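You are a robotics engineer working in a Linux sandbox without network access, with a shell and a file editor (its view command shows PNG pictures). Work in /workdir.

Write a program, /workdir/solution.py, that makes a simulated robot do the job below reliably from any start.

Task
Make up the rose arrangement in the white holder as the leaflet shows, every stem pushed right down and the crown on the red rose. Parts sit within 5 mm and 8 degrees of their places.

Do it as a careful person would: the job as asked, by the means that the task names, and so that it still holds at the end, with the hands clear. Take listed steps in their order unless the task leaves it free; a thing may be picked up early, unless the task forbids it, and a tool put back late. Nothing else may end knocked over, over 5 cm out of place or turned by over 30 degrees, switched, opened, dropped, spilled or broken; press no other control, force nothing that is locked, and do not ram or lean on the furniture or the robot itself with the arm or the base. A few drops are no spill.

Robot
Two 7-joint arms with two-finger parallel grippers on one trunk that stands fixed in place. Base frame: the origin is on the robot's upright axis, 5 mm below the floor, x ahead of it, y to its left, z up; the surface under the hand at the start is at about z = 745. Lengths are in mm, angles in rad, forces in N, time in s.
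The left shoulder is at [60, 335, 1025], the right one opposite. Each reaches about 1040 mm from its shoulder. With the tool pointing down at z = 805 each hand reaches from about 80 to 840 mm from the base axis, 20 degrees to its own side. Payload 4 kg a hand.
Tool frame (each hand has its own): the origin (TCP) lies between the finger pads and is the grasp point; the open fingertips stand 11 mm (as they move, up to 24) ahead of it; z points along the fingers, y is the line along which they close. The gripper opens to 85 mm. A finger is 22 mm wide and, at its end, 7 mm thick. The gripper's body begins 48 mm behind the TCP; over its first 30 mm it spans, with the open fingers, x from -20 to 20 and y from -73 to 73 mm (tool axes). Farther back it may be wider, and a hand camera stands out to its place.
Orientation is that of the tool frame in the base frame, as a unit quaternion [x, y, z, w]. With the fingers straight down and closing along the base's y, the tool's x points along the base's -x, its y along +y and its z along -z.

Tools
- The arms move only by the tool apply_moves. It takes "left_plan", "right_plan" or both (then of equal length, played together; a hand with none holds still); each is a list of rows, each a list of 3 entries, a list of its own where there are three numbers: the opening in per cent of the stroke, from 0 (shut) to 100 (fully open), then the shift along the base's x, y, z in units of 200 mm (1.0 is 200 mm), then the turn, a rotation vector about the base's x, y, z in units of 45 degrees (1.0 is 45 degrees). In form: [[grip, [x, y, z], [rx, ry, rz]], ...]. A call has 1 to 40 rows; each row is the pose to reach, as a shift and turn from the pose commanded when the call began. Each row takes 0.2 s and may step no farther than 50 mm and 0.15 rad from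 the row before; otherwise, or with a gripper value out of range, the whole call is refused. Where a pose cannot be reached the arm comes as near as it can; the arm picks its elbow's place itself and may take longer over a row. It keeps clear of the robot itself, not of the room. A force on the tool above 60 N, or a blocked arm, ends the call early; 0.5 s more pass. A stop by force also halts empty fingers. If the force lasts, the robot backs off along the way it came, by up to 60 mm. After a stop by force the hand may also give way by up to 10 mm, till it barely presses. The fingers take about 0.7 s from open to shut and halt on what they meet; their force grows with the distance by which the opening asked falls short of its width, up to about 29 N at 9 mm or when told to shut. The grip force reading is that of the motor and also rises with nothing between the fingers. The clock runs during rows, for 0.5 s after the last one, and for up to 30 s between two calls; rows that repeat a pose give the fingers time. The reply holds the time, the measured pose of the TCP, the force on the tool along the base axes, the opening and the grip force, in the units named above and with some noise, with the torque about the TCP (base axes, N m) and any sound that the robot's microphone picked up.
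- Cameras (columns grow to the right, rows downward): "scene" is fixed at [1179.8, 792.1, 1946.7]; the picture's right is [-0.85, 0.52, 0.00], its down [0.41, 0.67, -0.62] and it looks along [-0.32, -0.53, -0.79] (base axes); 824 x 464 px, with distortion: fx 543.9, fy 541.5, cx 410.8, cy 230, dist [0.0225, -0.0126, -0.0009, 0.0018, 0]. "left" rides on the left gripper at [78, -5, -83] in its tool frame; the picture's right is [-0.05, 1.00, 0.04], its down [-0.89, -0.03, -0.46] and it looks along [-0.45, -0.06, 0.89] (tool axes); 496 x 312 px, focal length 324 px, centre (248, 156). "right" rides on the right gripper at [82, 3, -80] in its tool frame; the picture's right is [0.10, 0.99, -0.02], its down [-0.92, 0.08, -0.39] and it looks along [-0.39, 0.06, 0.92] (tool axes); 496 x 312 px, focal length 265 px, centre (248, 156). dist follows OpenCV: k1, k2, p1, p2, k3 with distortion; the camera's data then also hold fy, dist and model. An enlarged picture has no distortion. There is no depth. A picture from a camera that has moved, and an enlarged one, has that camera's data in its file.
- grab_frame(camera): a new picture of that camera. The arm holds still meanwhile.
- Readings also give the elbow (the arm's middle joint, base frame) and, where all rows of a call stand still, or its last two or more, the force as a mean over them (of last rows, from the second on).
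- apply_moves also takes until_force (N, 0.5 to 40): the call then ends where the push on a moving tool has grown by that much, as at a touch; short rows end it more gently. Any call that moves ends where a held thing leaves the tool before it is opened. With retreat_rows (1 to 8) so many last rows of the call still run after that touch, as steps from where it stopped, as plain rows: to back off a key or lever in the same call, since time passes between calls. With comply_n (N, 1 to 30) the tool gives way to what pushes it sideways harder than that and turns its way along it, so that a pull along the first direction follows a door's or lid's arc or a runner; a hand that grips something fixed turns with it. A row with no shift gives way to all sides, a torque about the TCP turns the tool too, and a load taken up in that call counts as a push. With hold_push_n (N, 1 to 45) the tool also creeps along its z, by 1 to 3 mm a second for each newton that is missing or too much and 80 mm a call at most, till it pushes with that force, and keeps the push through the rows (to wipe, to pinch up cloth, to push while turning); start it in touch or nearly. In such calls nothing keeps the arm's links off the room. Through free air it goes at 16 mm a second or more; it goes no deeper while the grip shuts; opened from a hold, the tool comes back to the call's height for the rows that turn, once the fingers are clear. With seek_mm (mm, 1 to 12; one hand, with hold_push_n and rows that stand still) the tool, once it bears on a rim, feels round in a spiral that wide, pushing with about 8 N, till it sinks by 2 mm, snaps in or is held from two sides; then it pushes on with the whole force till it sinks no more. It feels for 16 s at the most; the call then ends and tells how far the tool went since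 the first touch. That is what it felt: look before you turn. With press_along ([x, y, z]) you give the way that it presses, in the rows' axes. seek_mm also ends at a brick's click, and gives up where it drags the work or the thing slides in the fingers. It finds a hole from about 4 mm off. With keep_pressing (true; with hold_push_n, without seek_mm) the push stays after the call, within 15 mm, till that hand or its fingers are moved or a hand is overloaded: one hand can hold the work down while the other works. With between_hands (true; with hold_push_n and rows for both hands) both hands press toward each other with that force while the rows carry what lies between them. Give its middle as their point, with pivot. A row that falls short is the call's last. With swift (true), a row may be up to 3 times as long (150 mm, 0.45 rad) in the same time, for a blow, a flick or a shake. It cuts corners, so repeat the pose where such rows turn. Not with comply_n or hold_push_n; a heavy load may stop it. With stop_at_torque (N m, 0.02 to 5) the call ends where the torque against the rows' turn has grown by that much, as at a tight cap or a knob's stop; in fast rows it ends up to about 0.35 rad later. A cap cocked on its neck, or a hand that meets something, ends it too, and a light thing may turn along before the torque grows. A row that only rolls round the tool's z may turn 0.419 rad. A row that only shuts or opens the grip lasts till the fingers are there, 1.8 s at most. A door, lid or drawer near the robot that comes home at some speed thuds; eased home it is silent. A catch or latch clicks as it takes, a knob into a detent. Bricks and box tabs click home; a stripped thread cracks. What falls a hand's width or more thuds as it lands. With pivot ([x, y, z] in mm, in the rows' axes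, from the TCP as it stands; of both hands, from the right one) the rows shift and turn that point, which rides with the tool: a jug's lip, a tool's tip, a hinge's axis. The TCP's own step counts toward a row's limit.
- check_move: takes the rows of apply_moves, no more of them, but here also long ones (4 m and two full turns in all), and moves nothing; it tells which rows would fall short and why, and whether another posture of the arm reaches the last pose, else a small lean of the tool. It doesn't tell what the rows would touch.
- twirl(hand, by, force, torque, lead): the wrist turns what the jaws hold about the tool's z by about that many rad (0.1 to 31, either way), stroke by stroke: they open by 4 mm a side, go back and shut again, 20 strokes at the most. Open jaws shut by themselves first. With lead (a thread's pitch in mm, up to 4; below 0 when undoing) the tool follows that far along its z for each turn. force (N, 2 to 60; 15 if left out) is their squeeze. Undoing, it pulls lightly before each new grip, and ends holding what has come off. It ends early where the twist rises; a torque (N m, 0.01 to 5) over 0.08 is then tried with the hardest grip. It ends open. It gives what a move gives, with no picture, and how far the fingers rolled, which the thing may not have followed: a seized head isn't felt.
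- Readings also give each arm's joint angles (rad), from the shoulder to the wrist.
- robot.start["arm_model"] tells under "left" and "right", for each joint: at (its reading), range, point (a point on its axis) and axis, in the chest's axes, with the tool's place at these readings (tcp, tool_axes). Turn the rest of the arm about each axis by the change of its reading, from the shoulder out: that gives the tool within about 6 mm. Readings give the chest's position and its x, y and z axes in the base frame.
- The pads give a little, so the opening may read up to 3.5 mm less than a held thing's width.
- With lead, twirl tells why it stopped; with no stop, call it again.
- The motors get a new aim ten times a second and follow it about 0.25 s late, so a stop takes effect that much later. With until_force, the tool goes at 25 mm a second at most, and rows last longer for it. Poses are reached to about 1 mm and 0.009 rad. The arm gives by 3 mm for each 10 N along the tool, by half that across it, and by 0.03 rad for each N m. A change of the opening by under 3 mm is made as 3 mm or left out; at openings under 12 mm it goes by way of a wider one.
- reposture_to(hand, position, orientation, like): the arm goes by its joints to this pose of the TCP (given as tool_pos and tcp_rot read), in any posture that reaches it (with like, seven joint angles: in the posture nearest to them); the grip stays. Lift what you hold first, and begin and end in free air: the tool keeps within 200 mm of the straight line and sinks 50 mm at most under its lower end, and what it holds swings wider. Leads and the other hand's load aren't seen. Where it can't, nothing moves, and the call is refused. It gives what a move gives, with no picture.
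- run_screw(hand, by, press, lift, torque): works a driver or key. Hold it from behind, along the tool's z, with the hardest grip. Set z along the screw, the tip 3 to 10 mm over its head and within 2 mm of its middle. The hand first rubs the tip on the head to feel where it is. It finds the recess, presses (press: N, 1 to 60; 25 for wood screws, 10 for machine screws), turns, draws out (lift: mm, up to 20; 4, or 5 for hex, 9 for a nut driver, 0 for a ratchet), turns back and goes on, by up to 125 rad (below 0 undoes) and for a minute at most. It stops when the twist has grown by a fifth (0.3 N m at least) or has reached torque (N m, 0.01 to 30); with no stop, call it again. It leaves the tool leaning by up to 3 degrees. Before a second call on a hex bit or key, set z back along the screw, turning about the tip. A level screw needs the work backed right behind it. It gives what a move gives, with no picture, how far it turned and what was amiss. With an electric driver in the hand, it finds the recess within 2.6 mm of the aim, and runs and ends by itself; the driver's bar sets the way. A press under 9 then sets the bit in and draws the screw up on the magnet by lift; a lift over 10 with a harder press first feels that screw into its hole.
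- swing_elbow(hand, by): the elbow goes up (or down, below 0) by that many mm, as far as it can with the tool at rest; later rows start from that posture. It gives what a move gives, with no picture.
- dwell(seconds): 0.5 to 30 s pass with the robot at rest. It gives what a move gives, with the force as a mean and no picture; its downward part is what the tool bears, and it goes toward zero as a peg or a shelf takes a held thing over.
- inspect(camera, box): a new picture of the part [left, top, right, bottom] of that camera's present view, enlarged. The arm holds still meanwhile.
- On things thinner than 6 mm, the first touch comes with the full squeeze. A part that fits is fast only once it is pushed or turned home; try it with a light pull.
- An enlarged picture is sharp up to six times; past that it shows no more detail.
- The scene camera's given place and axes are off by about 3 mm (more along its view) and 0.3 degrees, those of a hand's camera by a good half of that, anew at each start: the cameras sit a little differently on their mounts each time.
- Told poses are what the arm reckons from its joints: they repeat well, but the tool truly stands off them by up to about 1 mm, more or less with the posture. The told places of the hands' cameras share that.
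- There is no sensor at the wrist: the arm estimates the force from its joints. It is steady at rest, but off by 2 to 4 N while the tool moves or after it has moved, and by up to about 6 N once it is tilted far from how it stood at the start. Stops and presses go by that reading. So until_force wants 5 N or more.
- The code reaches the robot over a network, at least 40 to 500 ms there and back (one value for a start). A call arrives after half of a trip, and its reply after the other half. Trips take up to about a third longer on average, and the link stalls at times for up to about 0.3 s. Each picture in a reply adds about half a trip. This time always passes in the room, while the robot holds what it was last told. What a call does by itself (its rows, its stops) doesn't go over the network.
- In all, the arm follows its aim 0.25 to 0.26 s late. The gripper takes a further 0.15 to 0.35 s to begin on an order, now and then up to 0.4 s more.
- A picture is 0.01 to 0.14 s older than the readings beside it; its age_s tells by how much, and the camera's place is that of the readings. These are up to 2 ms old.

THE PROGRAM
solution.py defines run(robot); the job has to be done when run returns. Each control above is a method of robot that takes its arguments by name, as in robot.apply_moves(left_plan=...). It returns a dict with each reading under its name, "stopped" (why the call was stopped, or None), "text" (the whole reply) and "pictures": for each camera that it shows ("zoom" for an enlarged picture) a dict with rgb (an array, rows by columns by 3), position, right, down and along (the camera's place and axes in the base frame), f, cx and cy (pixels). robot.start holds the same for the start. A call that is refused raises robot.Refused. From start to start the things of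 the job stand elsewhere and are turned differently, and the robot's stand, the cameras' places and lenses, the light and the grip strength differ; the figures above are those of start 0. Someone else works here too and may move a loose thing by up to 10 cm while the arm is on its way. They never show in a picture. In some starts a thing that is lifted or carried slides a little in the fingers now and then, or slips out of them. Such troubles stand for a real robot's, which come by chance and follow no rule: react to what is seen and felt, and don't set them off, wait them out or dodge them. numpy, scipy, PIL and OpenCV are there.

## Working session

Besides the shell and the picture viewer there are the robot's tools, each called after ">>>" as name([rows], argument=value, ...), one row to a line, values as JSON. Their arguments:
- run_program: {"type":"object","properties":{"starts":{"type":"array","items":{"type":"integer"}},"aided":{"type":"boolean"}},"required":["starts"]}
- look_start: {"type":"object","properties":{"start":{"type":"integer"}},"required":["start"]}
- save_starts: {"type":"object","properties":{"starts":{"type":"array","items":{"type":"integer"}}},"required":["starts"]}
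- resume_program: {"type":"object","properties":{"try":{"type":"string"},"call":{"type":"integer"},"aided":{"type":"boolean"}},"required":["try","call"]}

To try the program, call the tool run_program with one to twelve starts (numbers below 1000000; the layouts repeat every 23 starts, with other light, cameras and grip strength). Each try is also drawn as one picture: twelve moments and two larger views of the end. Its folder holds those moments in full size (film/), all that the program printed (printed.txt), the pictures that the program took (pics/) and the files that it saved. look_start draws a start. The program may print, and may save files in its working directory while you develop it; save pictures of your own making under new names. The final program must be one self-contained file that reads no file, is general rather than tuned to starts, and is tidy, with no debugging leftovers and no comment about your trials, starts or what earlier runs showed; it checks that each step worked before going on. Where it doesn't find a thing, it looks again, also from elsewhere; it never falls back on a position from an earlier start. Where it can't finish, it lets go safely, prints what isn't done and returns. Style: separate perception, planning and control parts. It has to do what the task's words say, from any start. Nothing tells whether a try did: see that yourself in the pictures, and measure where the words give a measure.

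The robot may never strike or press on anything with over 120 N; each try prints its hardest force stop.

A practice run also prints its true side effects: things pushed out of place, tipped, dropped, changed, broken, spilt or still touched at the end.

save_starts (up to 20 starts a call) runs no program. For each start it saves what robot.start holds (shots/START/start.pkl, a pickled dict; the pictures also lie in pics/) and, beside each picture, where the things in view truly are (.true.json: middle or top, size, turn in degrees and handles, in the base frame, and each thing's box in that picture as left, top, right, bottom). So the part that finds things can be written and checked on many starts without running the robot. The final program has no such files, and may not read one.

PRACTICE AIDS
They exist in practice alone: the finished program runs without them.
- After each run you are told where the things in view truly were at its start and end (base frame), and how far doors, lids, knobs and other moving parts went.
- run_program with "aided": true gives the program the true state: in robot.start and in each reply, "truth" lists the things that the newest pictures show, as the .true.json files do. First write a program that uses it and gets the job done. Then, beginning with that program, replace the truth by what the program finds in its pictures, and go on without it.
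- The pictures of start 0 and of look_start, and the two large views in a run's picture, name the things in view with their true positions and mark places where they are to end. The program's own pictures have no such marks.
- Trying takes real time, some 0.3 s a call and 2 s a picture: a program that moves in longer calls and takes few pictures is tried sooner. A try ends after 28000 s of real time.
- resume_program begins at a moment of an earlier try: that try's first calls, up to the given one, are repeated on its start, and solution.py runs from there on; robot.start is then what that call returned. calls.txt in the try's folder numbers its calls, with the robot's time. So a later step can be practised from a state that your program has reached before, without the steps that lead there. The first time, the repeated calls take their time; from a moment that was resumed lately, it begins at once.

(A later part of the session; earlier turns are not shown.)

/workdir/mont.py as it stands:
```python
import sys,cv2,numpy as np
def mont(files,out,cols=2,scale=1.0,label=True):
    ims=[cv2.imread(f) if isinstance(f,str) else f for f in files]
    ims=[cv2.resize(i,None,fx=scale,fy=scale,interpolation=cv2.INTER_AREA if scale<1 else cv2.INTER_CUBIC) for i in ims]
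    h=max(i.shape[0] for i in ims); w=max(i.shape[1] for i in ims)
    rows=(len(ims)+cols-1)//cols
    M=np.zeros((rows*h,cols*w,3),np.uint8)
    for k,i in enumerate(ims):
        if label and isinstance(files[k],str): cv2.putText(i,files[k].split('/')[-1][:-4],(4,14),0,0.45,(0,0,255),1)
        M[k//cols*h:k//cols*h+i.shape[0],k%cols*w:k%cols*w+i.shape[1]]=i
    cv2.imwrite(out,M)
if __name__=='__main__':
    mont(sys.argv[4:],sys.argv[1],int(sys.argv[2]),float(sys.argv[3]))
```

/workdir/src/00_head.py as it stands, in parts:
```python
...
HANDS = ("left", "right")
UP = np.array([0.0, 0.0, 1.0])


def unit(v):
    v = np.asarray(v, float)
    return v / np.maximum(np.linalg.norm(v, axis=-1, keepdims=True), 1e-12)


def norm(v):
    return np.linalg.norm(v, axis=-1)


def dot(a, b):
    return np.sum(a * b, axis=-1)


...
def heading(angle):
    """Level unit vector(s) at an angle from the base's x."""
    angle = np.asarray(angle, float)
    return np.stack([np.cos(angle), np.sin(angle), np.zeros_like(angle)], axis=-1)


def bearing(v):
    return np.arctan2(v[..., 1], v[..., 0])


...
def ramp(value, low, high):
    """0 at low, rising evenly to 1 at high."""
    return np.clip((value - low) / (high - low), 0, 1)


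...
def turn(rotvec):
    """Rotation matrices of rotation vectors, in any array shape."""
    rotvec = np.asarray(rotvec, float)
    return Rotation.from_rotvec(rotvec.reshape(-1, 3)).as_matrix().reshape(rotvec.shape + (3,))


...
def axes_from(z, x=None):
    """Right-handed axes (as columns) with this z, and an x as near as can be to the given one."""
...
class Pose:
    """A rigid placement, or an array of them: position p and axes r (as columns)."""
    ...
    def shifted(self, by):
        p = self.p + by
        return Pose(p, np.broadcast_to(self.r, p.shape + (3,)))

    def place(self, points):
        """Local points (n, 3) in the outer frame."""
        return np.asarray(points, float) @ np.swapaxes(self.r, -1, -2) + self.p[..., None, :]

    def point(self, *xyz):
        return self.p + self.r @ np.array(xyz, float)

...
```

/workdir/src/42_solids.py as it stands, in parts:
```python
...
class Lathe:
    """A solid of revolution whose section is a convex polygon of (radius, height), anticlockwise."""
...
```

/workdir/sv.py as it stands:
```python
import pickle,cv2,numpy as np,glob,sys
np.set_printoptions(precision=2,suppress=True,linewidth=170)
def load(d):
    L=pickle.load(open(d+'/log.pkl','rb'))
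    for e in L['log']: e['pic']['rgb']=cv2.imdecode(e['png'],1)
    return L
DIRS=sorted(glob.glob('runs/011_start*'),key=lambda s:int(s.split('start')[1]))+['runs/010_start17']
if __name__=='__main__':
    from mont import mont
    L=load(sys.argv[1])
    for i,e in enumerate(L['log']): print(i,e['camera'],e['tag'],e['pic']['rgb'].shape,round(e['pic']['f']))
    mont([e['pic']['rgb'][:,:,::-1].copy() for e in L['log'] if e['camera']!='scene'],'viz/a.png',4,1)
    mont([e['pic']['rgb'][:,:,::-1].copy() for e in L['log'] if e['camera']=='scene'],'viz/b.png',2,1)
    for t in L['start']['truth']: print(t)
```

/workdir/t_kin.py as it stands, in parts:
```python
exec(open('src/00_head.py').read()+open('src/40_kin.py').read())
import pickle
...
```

View /workdir/viz/a.png

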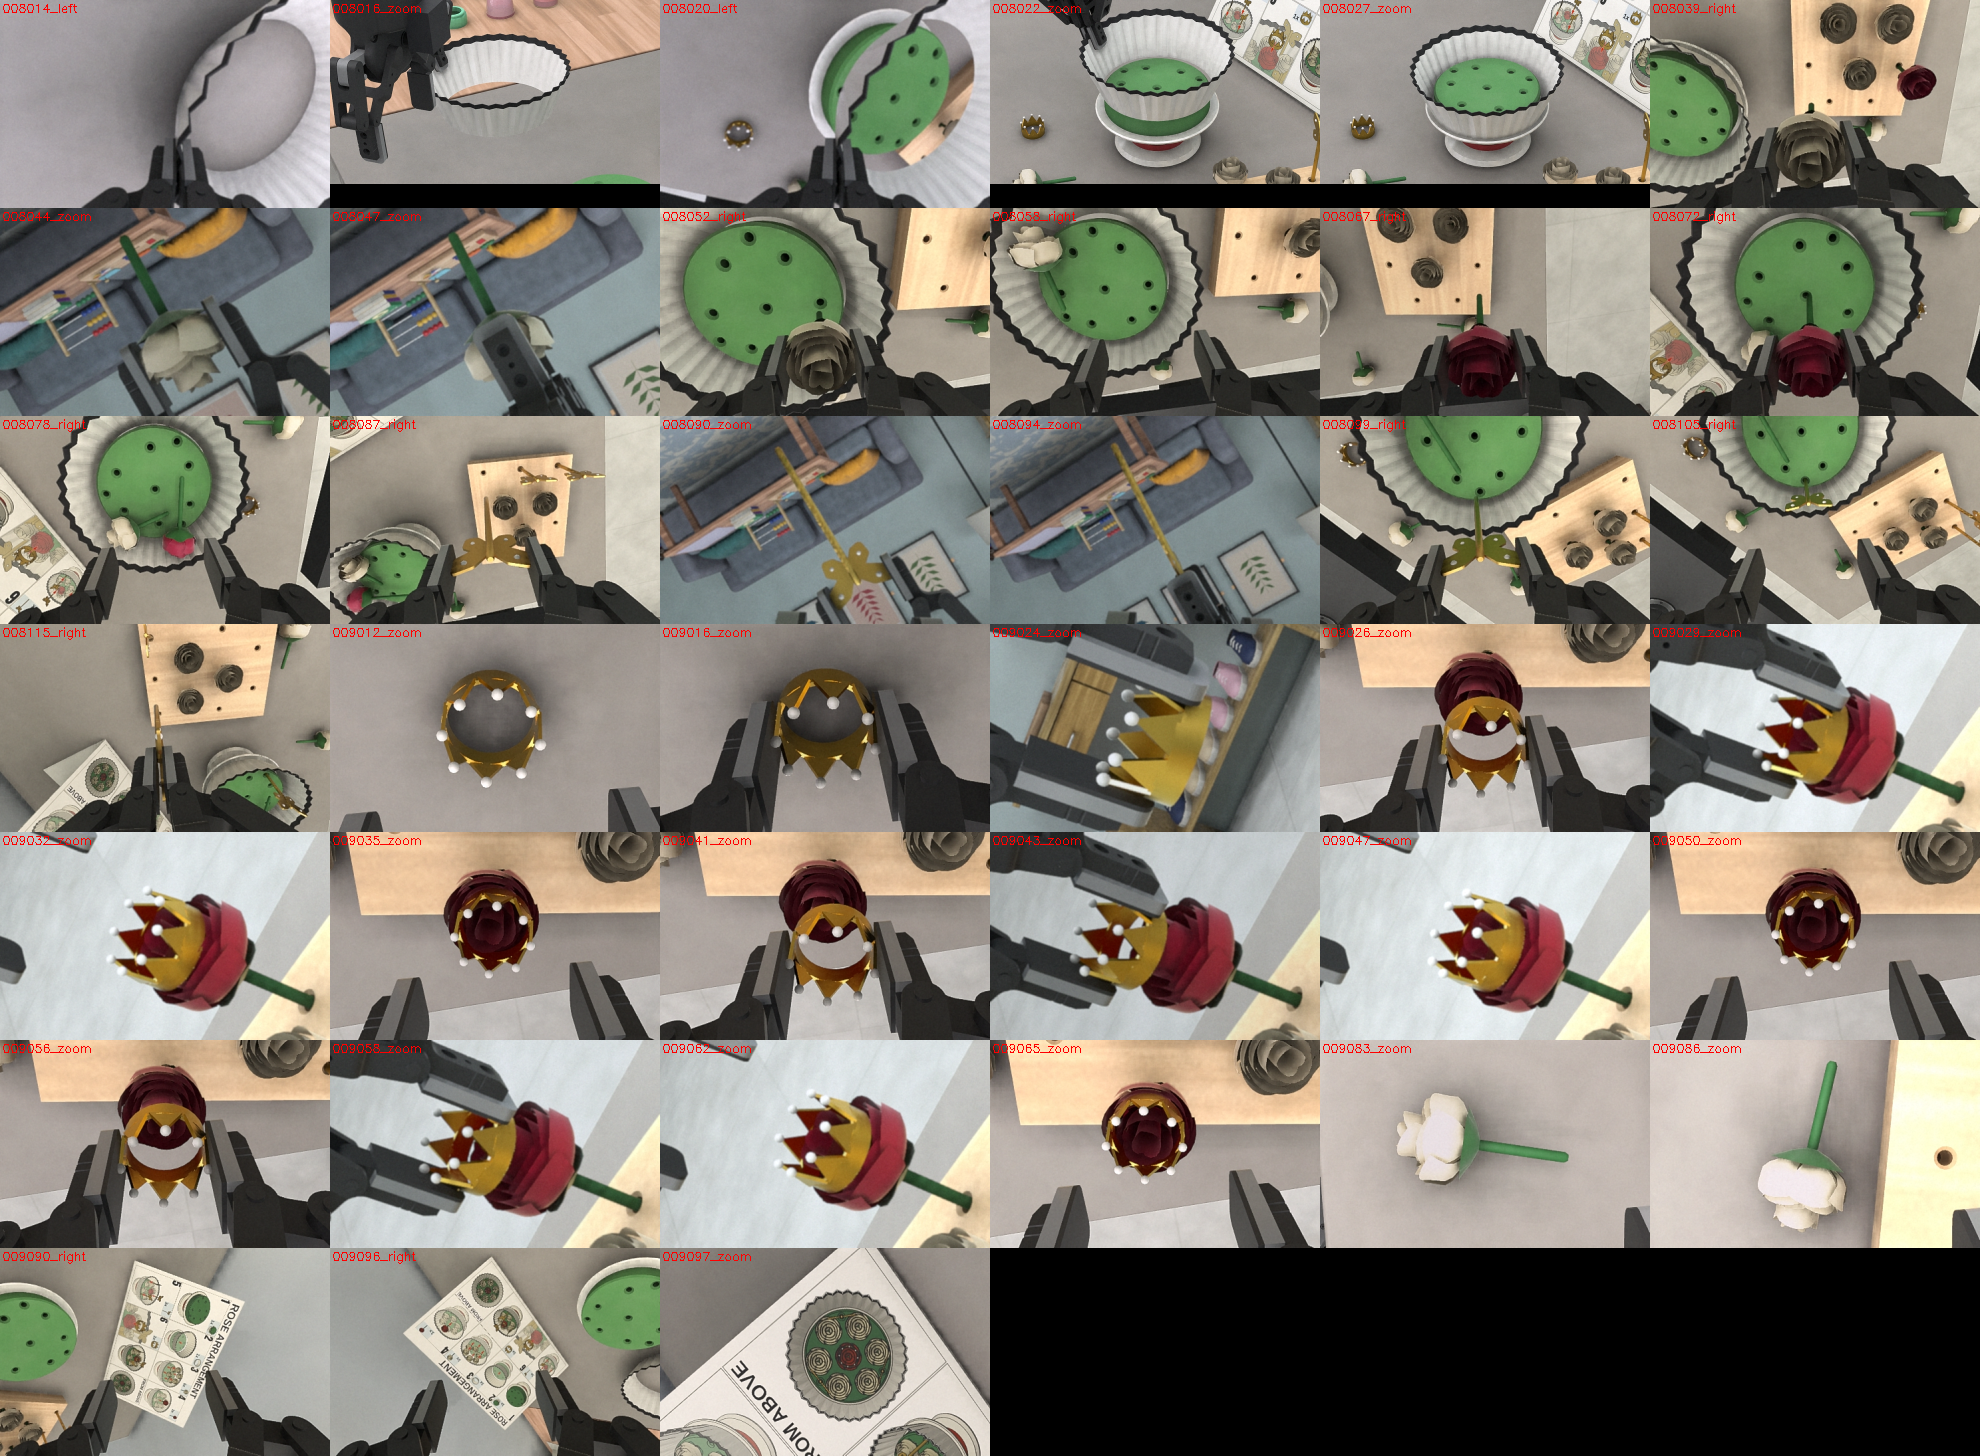

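```bash
cd /workdir && cat > src/10_view.py <<'EOF'


# ---------------------------------------------------------------- Perception: pictures

LIGHT, GREEN, WARM, RED = range(4)


class Mounting:
    """How a camera truly sits against what the robot tells: on its bracket, and with the arm that carries it."""

    def __init__(self):
        self.slip, self.drift = Pose(np.zeros(3), np.eye(3)), np.zeros(3)

    def correct(self, told):
        return told.shifted(self.drift) @ self.slip


class View:
    """A picture without distortion, and where its camera stood."""

    def __init__(self, picture, mounting):
        self.rgb, self.f = np.ascontiguousarray(picture["rgb"], np.uint8), picture["f"]
        self.centre = np.array([picture["cx"], picture["cy"]]) - 0.5
        if "dist" in picture:
            lens = np.array([[self.f, 0, self.centre[0]], [0, picture["fy"], self.centre[1]], [0, 0, 1]])
            plain = np.array([[self.f, 0, self.centre[0]], [0, self.f, self.centre[1]], [0, 0, 1]])
            self.rgb = cv2.undistort(self.rgb, lens, np.asarray(picture["dist"], float), None, plain)
        axes = np.column_stack([picture["right"], picture["down"], picture["along"]])
        self.told = Pose(picture["position"], Rotation.from_matrix(axes).as_matrix())
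        self.size = np.array(self.rgb.shape[1::-1])
        self.mounting, self.carried = mounting, Pose(np.zeros(3), np.eye(3))

    @property
    def pose(self):
        return self.carried @ self.mounting.correct(self.told)

    def project(self, points, pose=None):
        """Pixels of points, and how many pixels a millimetre makes there."""
        local = (pose or self.pose).local(points)
        scale = self.f / np.maximum(local[..., 2], 1e-3)
        return local[..., :2] * scale[..., None] + self.centre, scale

    def rays(self, pixels):
        flat = (np.asarray(pixels, float) - self.centre) / self.f
        return unit(np.concatenate([flat, np.ones(flat.shape[:-1] + (1,))], axis=-1)) @ self.pose.r.T

    def at_height(self, pixels, z):
        rays, eye = self.rays(pixels), self.pose.p
        return eye + rays * ((z - eye[2]) / np.minimum(rays[..., 2], -1e-3))[..., None]

    def shows(self, points, margin=0):
        pixels = self.project(points)[0]
        return np.all((pixels >= margin) & (pixels <= self.size - 1 - margin), axis=-1)

    def sample(self, points, layer=None):
        """The tones, or another layer of the picture, at points (n, ..., 3); NaN outside the picture."""
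        layer = self.tones if layer is None else layer
        pixels = np.clip(self.project(points)[0], -9, 9999).astype(np.float32).reshape(len(points), -1, 2)
        values = cv2.remap(layer, pixels, None, cv2.INTER_LINEAR, borderValue=(np.nan,) * 4)
        return values.reshape(points.shape[:-1] + layer.shape[2:])

    @cached_property
    def tones(self):
        """Log brightness and how green, warm (wood, gold) and red each pixel is, with the colour cast taken out."""
        logs = np.log(cv2.GaussianBlur(self.rgb.astype(np.float32), (0, 0), 0.7) + 12)
        light, reddish, yellowish = logs[..., 1], logs[..., 0] - logs[..., 1], logs[..., 1] - logs[..., 2]
        for limit in (0.3, 0.12):
            grey = (np.hypot(reddish, yellowish) < limit) & (light > 4) & (self.rgb.max(axis=2) < 248)
            if grey.mean() > 0.02:
                reddish, yellowish = reddish - np.median(reddish[grey]), yellowish - np.median(yellowish[grey])
        red = np.maximum(reddish - np.maximum(yellowish, 0) - 0.1, 0)
        green = np.maximum(-reddish - np.maximum(-yellowish, 0), 0)
        warm = np.maximum(reddish + yellowish, 0) * ramp(red, 0.3, 0.1)
        return np.dstack([light, green, warm, red]).astype(np.float32)


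def blobs(mask):
    """The pixels (column, row) of each connected part of a mask."""
    labels = ndimage.label(mask, np.ones((3, 3)))[0]
    for number, box in enumerate(ndimage.find_objects(labels), 1):
        yield (np.argwhere(labels[box] == number) + [box[0].start, box[1].start])[:, ::-1]


def disc(diameter):
    size = max(3, int(diameter) | 1)
    return cv2.getStructuringElement(cv2.MORPH_ELLIPSE, (size, size))
EOF
cat > src/14_holder.py <<'EOF'


# ---------------------------------------------------------------- Perception: the holder and the cameras' errors

class Holder:
    """The holder, by the middle of its foam's top. All things of the set are of one scale with it."""

    HEIGHT, FOAM, DEPTH, CHAMFER = 99.4, 75.0, 43.3, 2.5
    CENTRE, RING, OUTER = [0], [1, 2, 3, 4, 5, 6], [7, 8, 9]
    RADII = np.array([0] + [53.0] * 6 + [65.3] * 3)
    ANGLES = np.radians([0, 0, 60, 120, 180, 240, 300, 90, 210, 330])

    def __init__(self, top):
        self.top, self.yaw, self.scale = top, 0.0, 1.0

    table = property(lambda self: self.top[2] - self.HEIGHT * self.scale)
    holes = property(lambda self: self.top + self.scale * self.RADII[:, None] * heading(self.ANGLES + self.yaw))

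    def solids(self):
        foot = Pose([*self.top[:2], self.table], np.eye(3))
        sections = ([(0, 0), (76, 0), (76, 8), (0, 14)], [(0, 10), (50, 10), (68, 58), (0, 58)],
                    [(0, 56), (78, 56), (90, 69), (90, 73), (0, 73)], [(0, 70), (77, 70), (76, 99.4), (0, 99.4)])
        return [Lathe(foot, self.scale * np.array(section)) for section in sections]


def find_foam(views):
    """Places where a picture shows a green patch as large as the foam, the likeliest first."""
    found = []
    for view in views:
        for pixels in blobs(view.tones[..., GREEN] > 0.15):
            if len(pixels) > 200:
                points = view.at_height(pixels, USUAL_TABLE + Holder.HEIGHT - 8)
                width = 4 * np.sqrt(np.abs(np.linalg.eigvalsh(np.cov(points[:, :2].T))))
                if width[0] > 70 and 120 < width[1] < 215 and norm(points.mean(axis=0)[:2]) < 1100:
                    found.append((np.abs(width - 2 * Holder.FOAM).sum(), points.mean(axis=0)))
    return [np.array([*place[:2], USUAL_TABLE + Holder.HEIGHT]) for _, place in sorted(found, key=lambda f: f[0])]


def foam_holes(view, scale):
    """Pixels of dark round spots with green all round, in a picture of so many pixels a millimetre."""
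    level = cv2.GaussianBlur(view.rgb[..., 1].astype(np.float32), (0, 0), 0.6) + 1
    ground = cv2.morphologyEx(cv2.blur(level, (3, 3)), cv2.MORPH_CLOSE, np.ones(disc(14 * scale).shape))
    darkness = ramp(level / ground, 0.66, 0.48)
    spots = []
    for pixels in blobs(darkness > 0):
        weights, span = darkness[pixels[:, 1], pixels[:, 0]], np.ptp(pixels, axis=0) + 1
        if span.max() < 12 * scale + 2 and len(pixels) > 0.5 * span.prod() and weights.sum() > 14 * scale ** 2:
            middle = np.average(pixels, axis=0, weights=weights)
            ring = middle + 6.5 * scale * heading(circle(12))[:, :2]
            if np.mean(ndimage.map_coordinates(view.tones[..., GREEN], ring.T[::-1], order=0) > 0.1) > 0.8:
                spots.append(middle)
    return np.reshape(spots, (-1, 2))


class Sighting:
    """Which of the foam's holes a picture shows where, if the holder is within a reach and a swing of its known place."""

    def __init__(self, view, holder, reach, swing, among=range(10)):
        among = np.array(among)
        spots = foam_holes(view, view.project(holder.top)[1])
        points = view.at_height(spots, holder.top[2] - holder.CHAMFER) + holder.CHAMFER * UP - holder.top
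        self.view, self.pixels, self.numbers, best = view, spots[:0], among[:0], 0
        for spin in np.linspace(-swing, swing, 2 * int(swing / 0.04) + 1):
            gaps = points[:, None] - (holder.holes[among] - holder.top) @ turn(spin * UP).T
            for shift in gaps[norm(gaps) < reach]:
                misses = norm(gaps - shift)
                merit = ramp(misses.min(axis=0), 6, 2).sum() - 0.1 * abs(spin) - 0.002 * norm(shift)
                if merit > best:
                    near = misses.min(axis=1) < 5.5
                    best, self.pixels, self.numbers = merit, spots[near], among[misses.argmin(axis=1)[near]]
                    self.top, self.yaw = holder.top + shift, holder.yaw + spin

    def errors(self, holder):
        """How far each hole is seen from where the holder has it, in mm across the view."""
        pixels, scale = self.view.project(holder.holes[self.numbers] - holder.CHAMFER * UP)
        return (pixels - self.pixels) / scale[:, None]


def calibrate(holder, sightings, mountings):
    """Fits the holder's place and size together with the errors of the cameras and the arms."""
    usual = np.array([2, 2, 2, 3, 3, 3, 0.7, 0.7, 0.7] * len(HANDS) + [3, 3, 6, 5, 5, 5, 0, 0, 0])

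    def misfit(values):
        holder.top, holder.yaw, holder.scale = values[:3].copy(), values[3], values[4]
        for name, errors in zip(HANDS + ("scene",), (values[5:] * usual).reshape(-1, 3, 3)):
            mountings[name].slip, mountings[name].drift = Pose(errors[0], turn(errors[1] / 1000)), errors[2]
        parts = [values[5:]]
        for sighting in sightings:
            errors = sighting.errors(holder)
            parts += [(errors - errors.mean(axis=0)).ravel() / 0.12, errors.mean(axis=0) / 0.3]
        return np.concatenate(parts)

    start = np.r_[holder.top, holder.yaw, holder.scale, np.zeros(len(usual))]
    misfit(least_squares(misfit, start, loss="soft_l1", f_scale=3, x_scale="jac").x)


def follow_holder(holder, sightings):
    """Slides and turns the holder on the table to where its holes are seen now."""
    before = np.r_[holder.top[:2], holder.yaw]

    def misfit(values):
        holder.top, holder.yaw = np.r_[values[:2], holder.top[2]], values[2]
        return np.concatenate([sighting.errors(holder).ravel() for sighting in sightings] + [(values - before) * [0.1, 0.1, 3]])

    misfit(least_squares(misfit, np.r_[sightings[0].top[:2], sightings[0].yaw]).x)
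EOF
python3 - <<'EOF'
s=open('src/00_head.py').read()
s=s.replace('''UP = np.array([0.0, 0.0, 1.0])
''','''UP = np.array([0.0, 0.0, 1.0])
USUAL_TABLE = 745.0
''').replace('''def bearing''','''def circle(count):
    return np.arange(count) * 2 * np.pi / count


def bearing''')
open('src/00_head.py','w').write(s)
EOF
git mv 2>/dev/null; mv src/42_solids.py src/04_solids.py
cat > lib.py <<'EOF'
import glob as _g
for _f in sorted(_g.glob('/workdir/src/*.py')): exec(compile(open(_f).read(),_f,'exec'))
from sv import load,DIRS
from mont import mont
import sys,time,pickle
def views_of(L):
    M={n:Mounting() for n in HANDS+('scene',)}
    V=[]
    for e in L['log']:
        v=View(e['pic'],M[e['camera']]); v.tag=e['tag']; v.rd=e['rd']; v.camera=e['camera']; V.append(v)
    return V,M
def truth(L,n): return [t for t in L['start']['truth'] if n in t['name']]
def bgr(v): return v.rgb[:,:,::-1].copy()
def grey(m): return cv2.cvtColor((np.clip(np.nan_to_num(m),0,1)*255).astype(np.uint8),cv2.COLOR_GRAY2BGR)
def survey(d):
    L=load(d); V,M=views_of(L); ho=truth(L,'holder')[0]
    H=Holder(np.array([*ho['centre'][:2],844.])+[15,-15,0]); S=[]
    for v in V:
        if v.project(H.top)[1]<1.2 or not v.shows(H.top): continue
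        s=Sighting(v,H,45,0.1 if S else np.pi/3)
        if len(s.numbers)>=6: S.append(s); H.top,H.yaw=s.top,s.yaw
    calibrate(H,S,M); return L,V,H
def dots(im,v,pts,c=(0,0,255),r=1,k=1):
    for p in v.project(np.reshape(pts,(-1,3)))[0]:
        if np.abs(p).max()<5000: cv2.circle(im,tuple(((p*k+(k-1)/2)*16).round().astype(int)),int(r*16),c,-1,cv2.LINE_AA,4)
EOF
cat > t.py <<'EOF'
from lib import *
for i in range(26):
    st=pickle.load(open(f'shots/{i}/start.pkl','rb')); import tab; ho=[t for t in tab.load(i) if 'holder' in t['name']][0]
    f=find_foam([View(p,Mounting()) for p in st['pictures'].values()]); print(i,[(p[:2]-ho['centre'][:2]).round().tolist() for p in f])
ims=[]
for d in DIRS:
    t0=time.time(); L,V,H=survey(d); ho=truth(L,'holder')[0]; print(d,H.top-[*ho['centre'][:2],ho['foot_top_z'][1]],H.table-ho['foot_top_z'][0],H.scale*180-ho['size'][0],time.time()-t0)
    for t in truth(L,'butterfly'):
        x=heading(np.radians(t['yaw'])); c=np.array(t['centre'])
        for v in V:
            top=c+50*UP; dv=unit(v.pose.p-top)
            if v.shows(top,40) and abs(dv@np.cross(x,UP))*v.project(top)[1]>0.72:
                u,w=np.meshgrid(np.arange(-35,35,.25),np.arange(140,90,-.25))
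                P=c+H.scale*(u[...,None]*x+(w[...,None]-67.25)*UP); im=v.sample(P,v.rgb.astype(np.float32))[...,::-1].clip(0,255).astype(np.uint8).copy()
                im[::40]=0; im[:,20::40]=0; ims.append(im)
mont(ims[:14],'viz/a.png',7,1)
EOF
python3 t.py
```

```text
0 [[10.0, 8.0], [-5.0, 11.0], [-26.0, 14.0]]
1 [[-9.0, -3.0], [-2.0, 0.0]]
2 [[3.0, 14.0], [-11.0, -10.0], [-11.0, 13.0]]
3 [[-8.0, -7.0], [-17.0, 17.0]]
4 [[-4.0, -1.0], [-16.0, 10.0], [473.0, 115.0]]
5 [[-5.0, -2.0], [-6.0, -7.0], [-1.0, 0.0]]
6 [[-5.0, -2.0], [-6.0, 1.0], [-1.0, 29.0]]
7 [[-11.0, 4.0], [-13.0, -1.0], [-33.0, 9.0]]
8 [[-5.0, -6.0], [2.0, -1.0]]
9 [[-4.0, -1.0], [-16.0, 24.0], [-36.0, 21.0]]
10 [[-11.0, 1.0], [-7.0, 1.0]]
11 [[-1.0, 4.0], [-13.0, -4.0], [-10.0, -16.0]]
12 [[-9.0, -0.0], [-14.0, 8.0]]
13 [[-5.0, -2.0], [-6.0, 9.0]]
14 [[-5.0, -5.0], [-14.0, 17.0]]
15 [[-4.0, 5.0], [-18.0, 21.0]]
16 [[-1.0, 1.0], [0.0, -0.0]]
17 [[-15.0, 1.0], [-5.0, 23.0], [-33.0, -10.0]]
18 [[-1.0, 7.0], [-10.0, 8.0], [-9.0, -10.0]]
19 [[-11.0, 1.0], [-4.0, 5.0], [-24.0, 17.0]]
20 [[-16.0, 9.0], [13.0, 23.0], [-36.0, -0.0]]
21 [[5.0, 5.0], [7.0, -40.0]]
22 [[-10.0, -1.0], [-6.0, -2.0], [-3.0, -21.0]]
23 [[-6.0, -1.0], [-27.0, 1.0]]
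24 [[-8.0, -0.0], [1.0, -8.0], [-3.0, -37.0]]
25 [[-8.0, 4.0], [-7.0, -24.0], [-11.0, 19.0]]
runs/011_start0 [-0.42 -0.25  0.03] -0.07147315203735616 -0.5322965422949153 0.3910043239593506
runs/011_start1 [-2.22  0.19 -0.02] -0.7228159070638185 0.1755341666878678 0.430591344833374
runs/011_start3 [-0.33  0.05  0.77] 0.35596863365390163 0.26684688771186416 0.37199831008911133
runs/011_start7 [-1.13 -1.05 -0.67] -0.7835796087421159 -0.27090935176889275 0.39894628524780273
runs/011_start8 [-0.01  0.64  0.6 ] 0.22191466005381244 0.018363279071508032 0.3889806270599365
runs/011_start9 [-0.03 -0.41  0.09] -0.15092911851377266 0.14277615276964184 0.42804670333862305
runs/011_start10 [-0.25  0.8  -1.01] -0.2526990918515821 -0.035286797802882575 0.40154314041137695
runs/011_start12 [ 0.33 -0.4   0.52] 0.9310506133907666 -0.4704190757907156 0.34410595893859863
runs/011_start14 [-1.92 -0.84  0.73] 0.6077052776920482 -0.06483839669789404 0.41956210136413574
runs/011_start16 [-0.21 -0.06 -0.6 ] -0.3484143556577237 0.2542789617664596 0.35035014152526855
runs/011_start18 [-0.36  0.21  1.08] 1.1888525174704228 -0.055685526799635454 0.33170461654663086
runs/011_start21 [-0.27 -0.32 -0.45] -0.23917953633099387 -0.060431513034245654 0.4234752655029297
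runs/010_start17 [ 0.79  1.08 -0.42] -0.7289012353292037 -0.11863819901236639 0.33106231689453125Traceback (most recent call last):
  File "/workdir/t.py", line 16, in <module>
    mont(ims[:14],'viz/a.png',7,1)
    ~~~~^^^^^^^^^^^^^^^^^^^^^^^^^^
  File "/workdir/mont.py", line 5, in mont
    h=max(i.shape[0] for i in ims); w=max(i.shape[1] for i in ims)
ValueError: max() iterable argument is empty
```

View /workdir/viz/a.png

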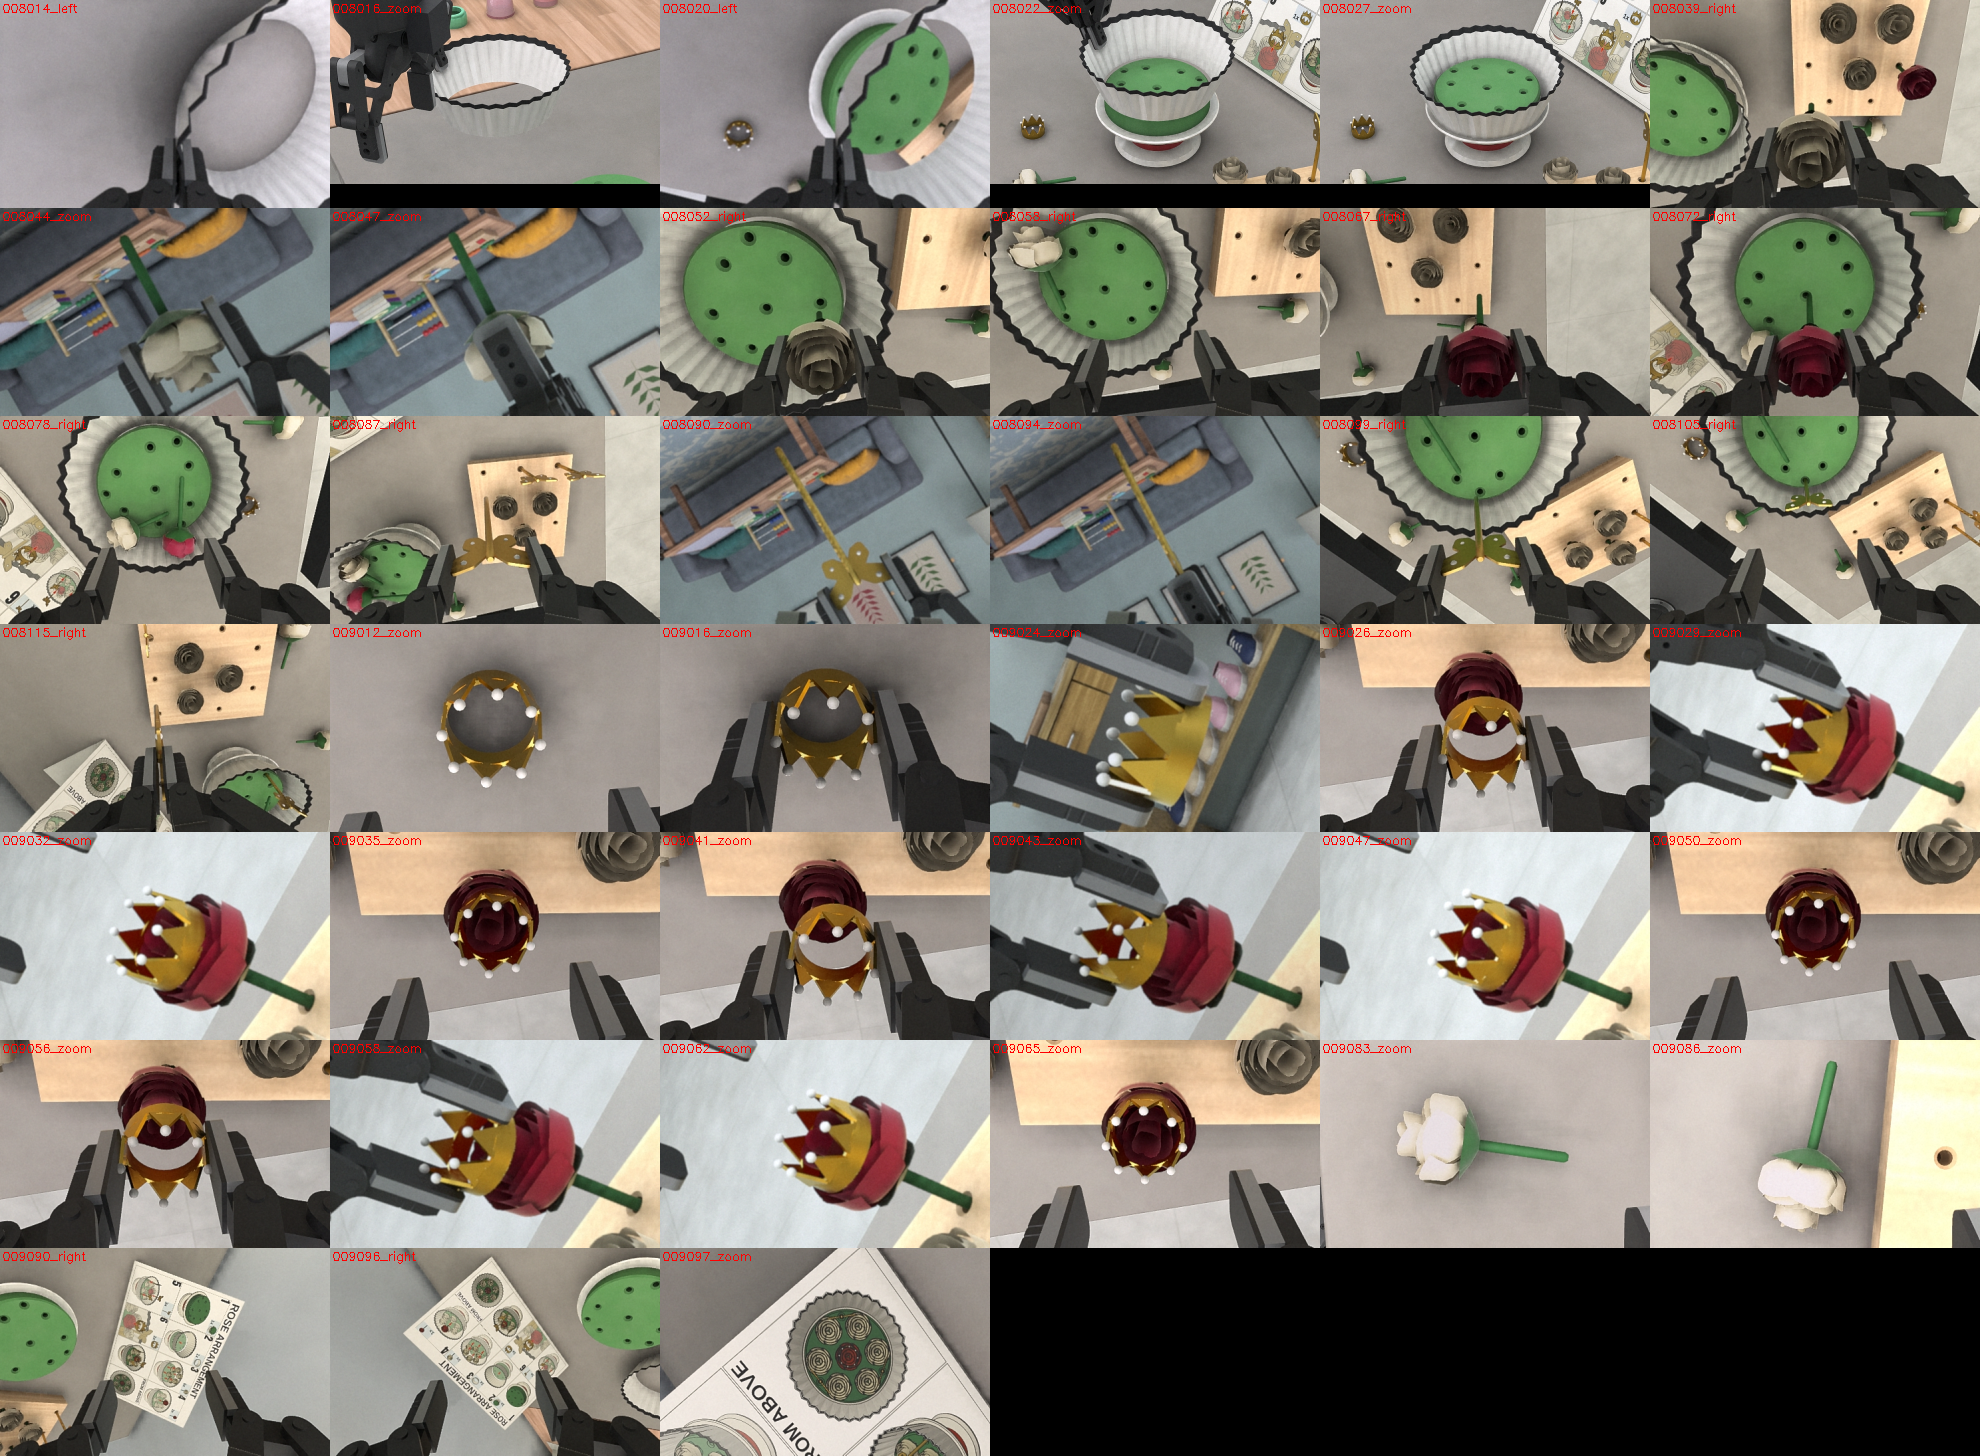

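```bash
cd /workdir && rm -f viz/a.png && cat > src/12_fit.py <<'EOF'


# ---------------------------------------------------------------- Perception: fitting shapes to pictures

def soft(contrast, half):
    """A contrast squeezed to between -1 and 1; what lies outside the picture counts for nothing."""
    return np.nan_to_num(contrast / (np.abs(contrast) + half))


def climb(score, pose, shift, swing, pivot=0.0, rounds=14):
    """The pose of highest score near a given one. Shift and swing spread the search along and about the base axes."""
    random = np.random.default_rng(0)
    spread = np.diag(np.r_[np.broadcast_to(shift, 3), np.broadcast_to(swing, 3)] ** 2.0)
    mean, anchor = np.zeros(6), pose.point(0, 0, pivot)

    def moved(steps):
        axes = turn(steps[..., 3:]) @ pose.r
        return Pose(anchor + steps[..., :3] - pivot * axes[..., 2], axes)

    for _ in range(rounds):
        steps = random.multivariate_normal(np.zeros(6), spread, 120, check_valid="ignore")
        steps[0] = 0
        best = steps[np.argsort(-score(moved(mean + steps)))[:14]]
        weights = np.log(15 / np.arange(1, 15))
        mean = mean + weights @ best / weights.sum()
        spread = 0.25 * spread + 0.6 * (best.T * weights) @ best / weights.sum()
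    return moved(mean)


def support(match, views, poses):
    """How well each picture bears out each pose, (view, pose); a picture in which the thing is hidden says nothing."""
    return np.array([np.maximum(match(view, poses), 0) for view in views]).reshape(len(views), len(poses.p))


def facing(view, poses, height):
    """The poses turned about their z till their x points to the camera, and the cosine of z to the line of sight."""
    sight = unit(view.pose.p - poses.point(0, 0, height))
    return Pose(poses.p, axes_from(poses.z, sight + 1e-6)), dot(sight, poses.z)


def outline(view, poses, section, count=16):
    """Points round the outline of a convex solid of revolution as a camera sees it, and their outward normals."""
    poses, cosine = facing(view, poses, section[:, 1].mean())
    sine, angles = np.sqrt(1 - np.minimum(cosine ** 2, 1))[:, None], circle(count) + np.pi / count
    normals = np.stack(np.broadcast_arrays(-cosine[:, None] * np.cos(angles), np.sin(angles), sine * np.cos(angles)), axis=-1)
    level = normals * [1, 1, 0]
    corner = section[np.argmax(np.stack([norm(level), normals[..., 2]], axis=-1) @ section.T, axis=-1)]
    return poses.place(corner[..., :1] * unit(level) + corner[..., 1:] * UP), normals @ np.swapaxes(poses.r, -1, -2)


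def upright(places, yaws=(0.0,)):
    """Poses that stand at each of the places with each of the turns."""
    return Pose(np.repeat(places, len(yaws), axis=0), np.tile(turn(np.outer(yaws, UP)), (len(places), 1, 1)))


def thinned(points, cell):
    """One of the points in each cell of a grid."""
    return points[np.unique(np.floor(points / cell), axis=0, return_index=True)[1]]


def grid_around(middle, radius, step):
    offsets = np.mgrid[-radius:radius + 1:step, -radius:radius + 1:step, 0:1].reshape(3, -1).T
    return middle + offsets[norm(offsets) <= radius]
EOF
cat > t.py <<'EOF'
from lib import *
ims=[];lf=[]
for d in DIRS:
    L,V,H=survey(d)
    for t in truth(L,'butterfly'):
        x=heading(np.radians(t['yaw'])); c=np.array(t['centre'])
        for v in V:
            top=c+50*UP; dv=unit(v.pose.p-top)
            if v.shows(top,25):
                u,w=np.meshgrid(np.arange(-35,35,.25),np.arange(140,90,-.25))
                P=c+H.scale*(u[...,None]*x+(w[...,None]-67.25)*UP); im=np.nan_to_num(v.sample(P,v.rgb.astype(np.float32)))[...,::-1].clip(0,255).astype(np.uint8).copy()
                im[::40]=0; im[:,20::40]=0; ims.append((-abs(dv@np.cross(x,UP))*v.project(top)[1],im))
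    v=V[-1]; foot=np.r_[H.top[:2],H.table]
    def face(u,w): u,w=np.broadcast_arrays(u,w); return np.stack([w*137/280.7,-u,w*245/280.7],-1)
    tex=cv2.GaussianBlur(ramp(cv2.morphologyEx(v.tones[...,0],cv2.MORPH_BLACKHAT,disc(7)),.05,.2),(0,0),2)
    inn=face(*np.meshgrid(np.linspace(-175,175,16),np.linspace(15,265,12))).reshape(-1,3)
    def ring(m): return np.concatenate([face(np.linspace(-180,180,12),-m),face(np.linspace(-180,180,12),280+m),face(-193-m,np.linspace(10,270,9)),face(193+m,np.linspace(10,270,9))])
    sc=lambda P:soft(v.sample(P.place(inn),tex),.1).mean(1)-soft(v.sample(P.place(ring(15)),tex),.1).mean(1)*.5+.5*soft(v.sample(P.place(ring(-4)))[...,0]-v.sample(P.place(ring(6)))[...,0],.15).mean(1)
    S=upright(grid_around(foot,400,25),circle(36)); S=S[dot(S.x,unit(S.p-foot))>.3]
    P=climb(sc,S[sc(S).argmax()],[12,12,0],[0,0,.1])
    fr=np.array(truth(L,'frill')[0]['centre']); bl=np.array(truth(L,'block')[0]['centre'])
    print(d,'%.3f'%H.scale,P.local(foot),np.degrees(bearing(P.x)).round(),np.degrees(bearing(fr-bl)).round()-90,P.local(fr),P.local(bl))
    im=np.nan_to_num(v.sample(P.place(face(*np.meshgrid(np.arange(-230,230,1.),np.arange(310,-30,-1.))).reshape(-1,3)).reshape(340,460,3),v.rgb.astype(np.float32)))[...,::-1].clip(0,255).astype(np.uint8).copy()
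    cv2.rectangle(im,(37,30),(423,310),(0,0,255)); lf.append(im)
ims.sort(key=lambda a:a[0]); mont([a[1] for a in ims[:6]],'viz/b.png',6,1); mont(lf[:12],'viz/c.png',4,.9)
a,b=cv2.imread('viz/b.png'),cv2.imread('viz/c.png'); cv2.imwrite('viz/a.png',np.vstack([a[:,:b.shape[1]],b]))
EOF
python3 t.py
```

```text
runs/011_start0 0.997 [-286.41 -122.09    0.  ] -63.0 -26.0 [-455.43  143.11   33.07] [-100.07 -333.36   19.07]
runs/011_start1 1.023 [-296.37  100.73    0.  ] 8.0 4.0 [-320.4   399.34   34.72] [-361.65 -108.12   19.72]
runs/011_start3 1.040 [-230.21 -116.31    0.  ] -7.0 -15.0 [-206.68  152.     33.64] [-272.27 -369.01   19.64]
runs/011_start7 1.037 [-290.91  137.13    0.  ] -27.0 -34.0 [-230.1   414.28   34.78] [-297.37 -149.46   20.78]
runs/011_start8 1.050 [-230.54  109.88    0.  ] -0.0 -13.0 [-139.2   364.48   34.78] [-271.71 -200.87   19.78]
runs/011_start9 1.029 [-218.29   82.38    0.  ] -45.0 -41.0 [-219.67  357.75   34.15] [-172.1  -260.19   19.15]
runs/011_start10 1.039 [-241.04   95.71    0.  ] -10.0 -20.0 [-180.09  368.74   35.25] [-279.86 -179.3    20.25]
runs/011_start12 0.992 [-313.05  100.53    0.  ] -1.0 -15.0 [-216.93  336.41   32.07] [-351.15 -180.67   18.07]
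runs/011_start14 1.027 [-251.55   43.31    0.  ] -8.0 5.0 [-313.03  334.41   33.39] [-190.01 -213.76   18.39]Traceback (most recent call last):
  File "/workdir/t.py", line 21, in <module>
    fr=np.array(truth(L,'frill')[0]['centre']); bl=np.array(truth(L,'block')[0]['centre'])
                                                            ~~~~~~~~~~~~~~~~^^^
IndexError: list index out of range
```

View /workdir/viz/a.png

```text
The path /workdir/viz/a.png does not exist. Please provide a valid path.
```

```bash
cd /workdir && sed -i "/fr=np.array(truth/d; /print(d,'%.3f'%H.scale/d" t.py && python3 t.py
```

```text
(no output)
```

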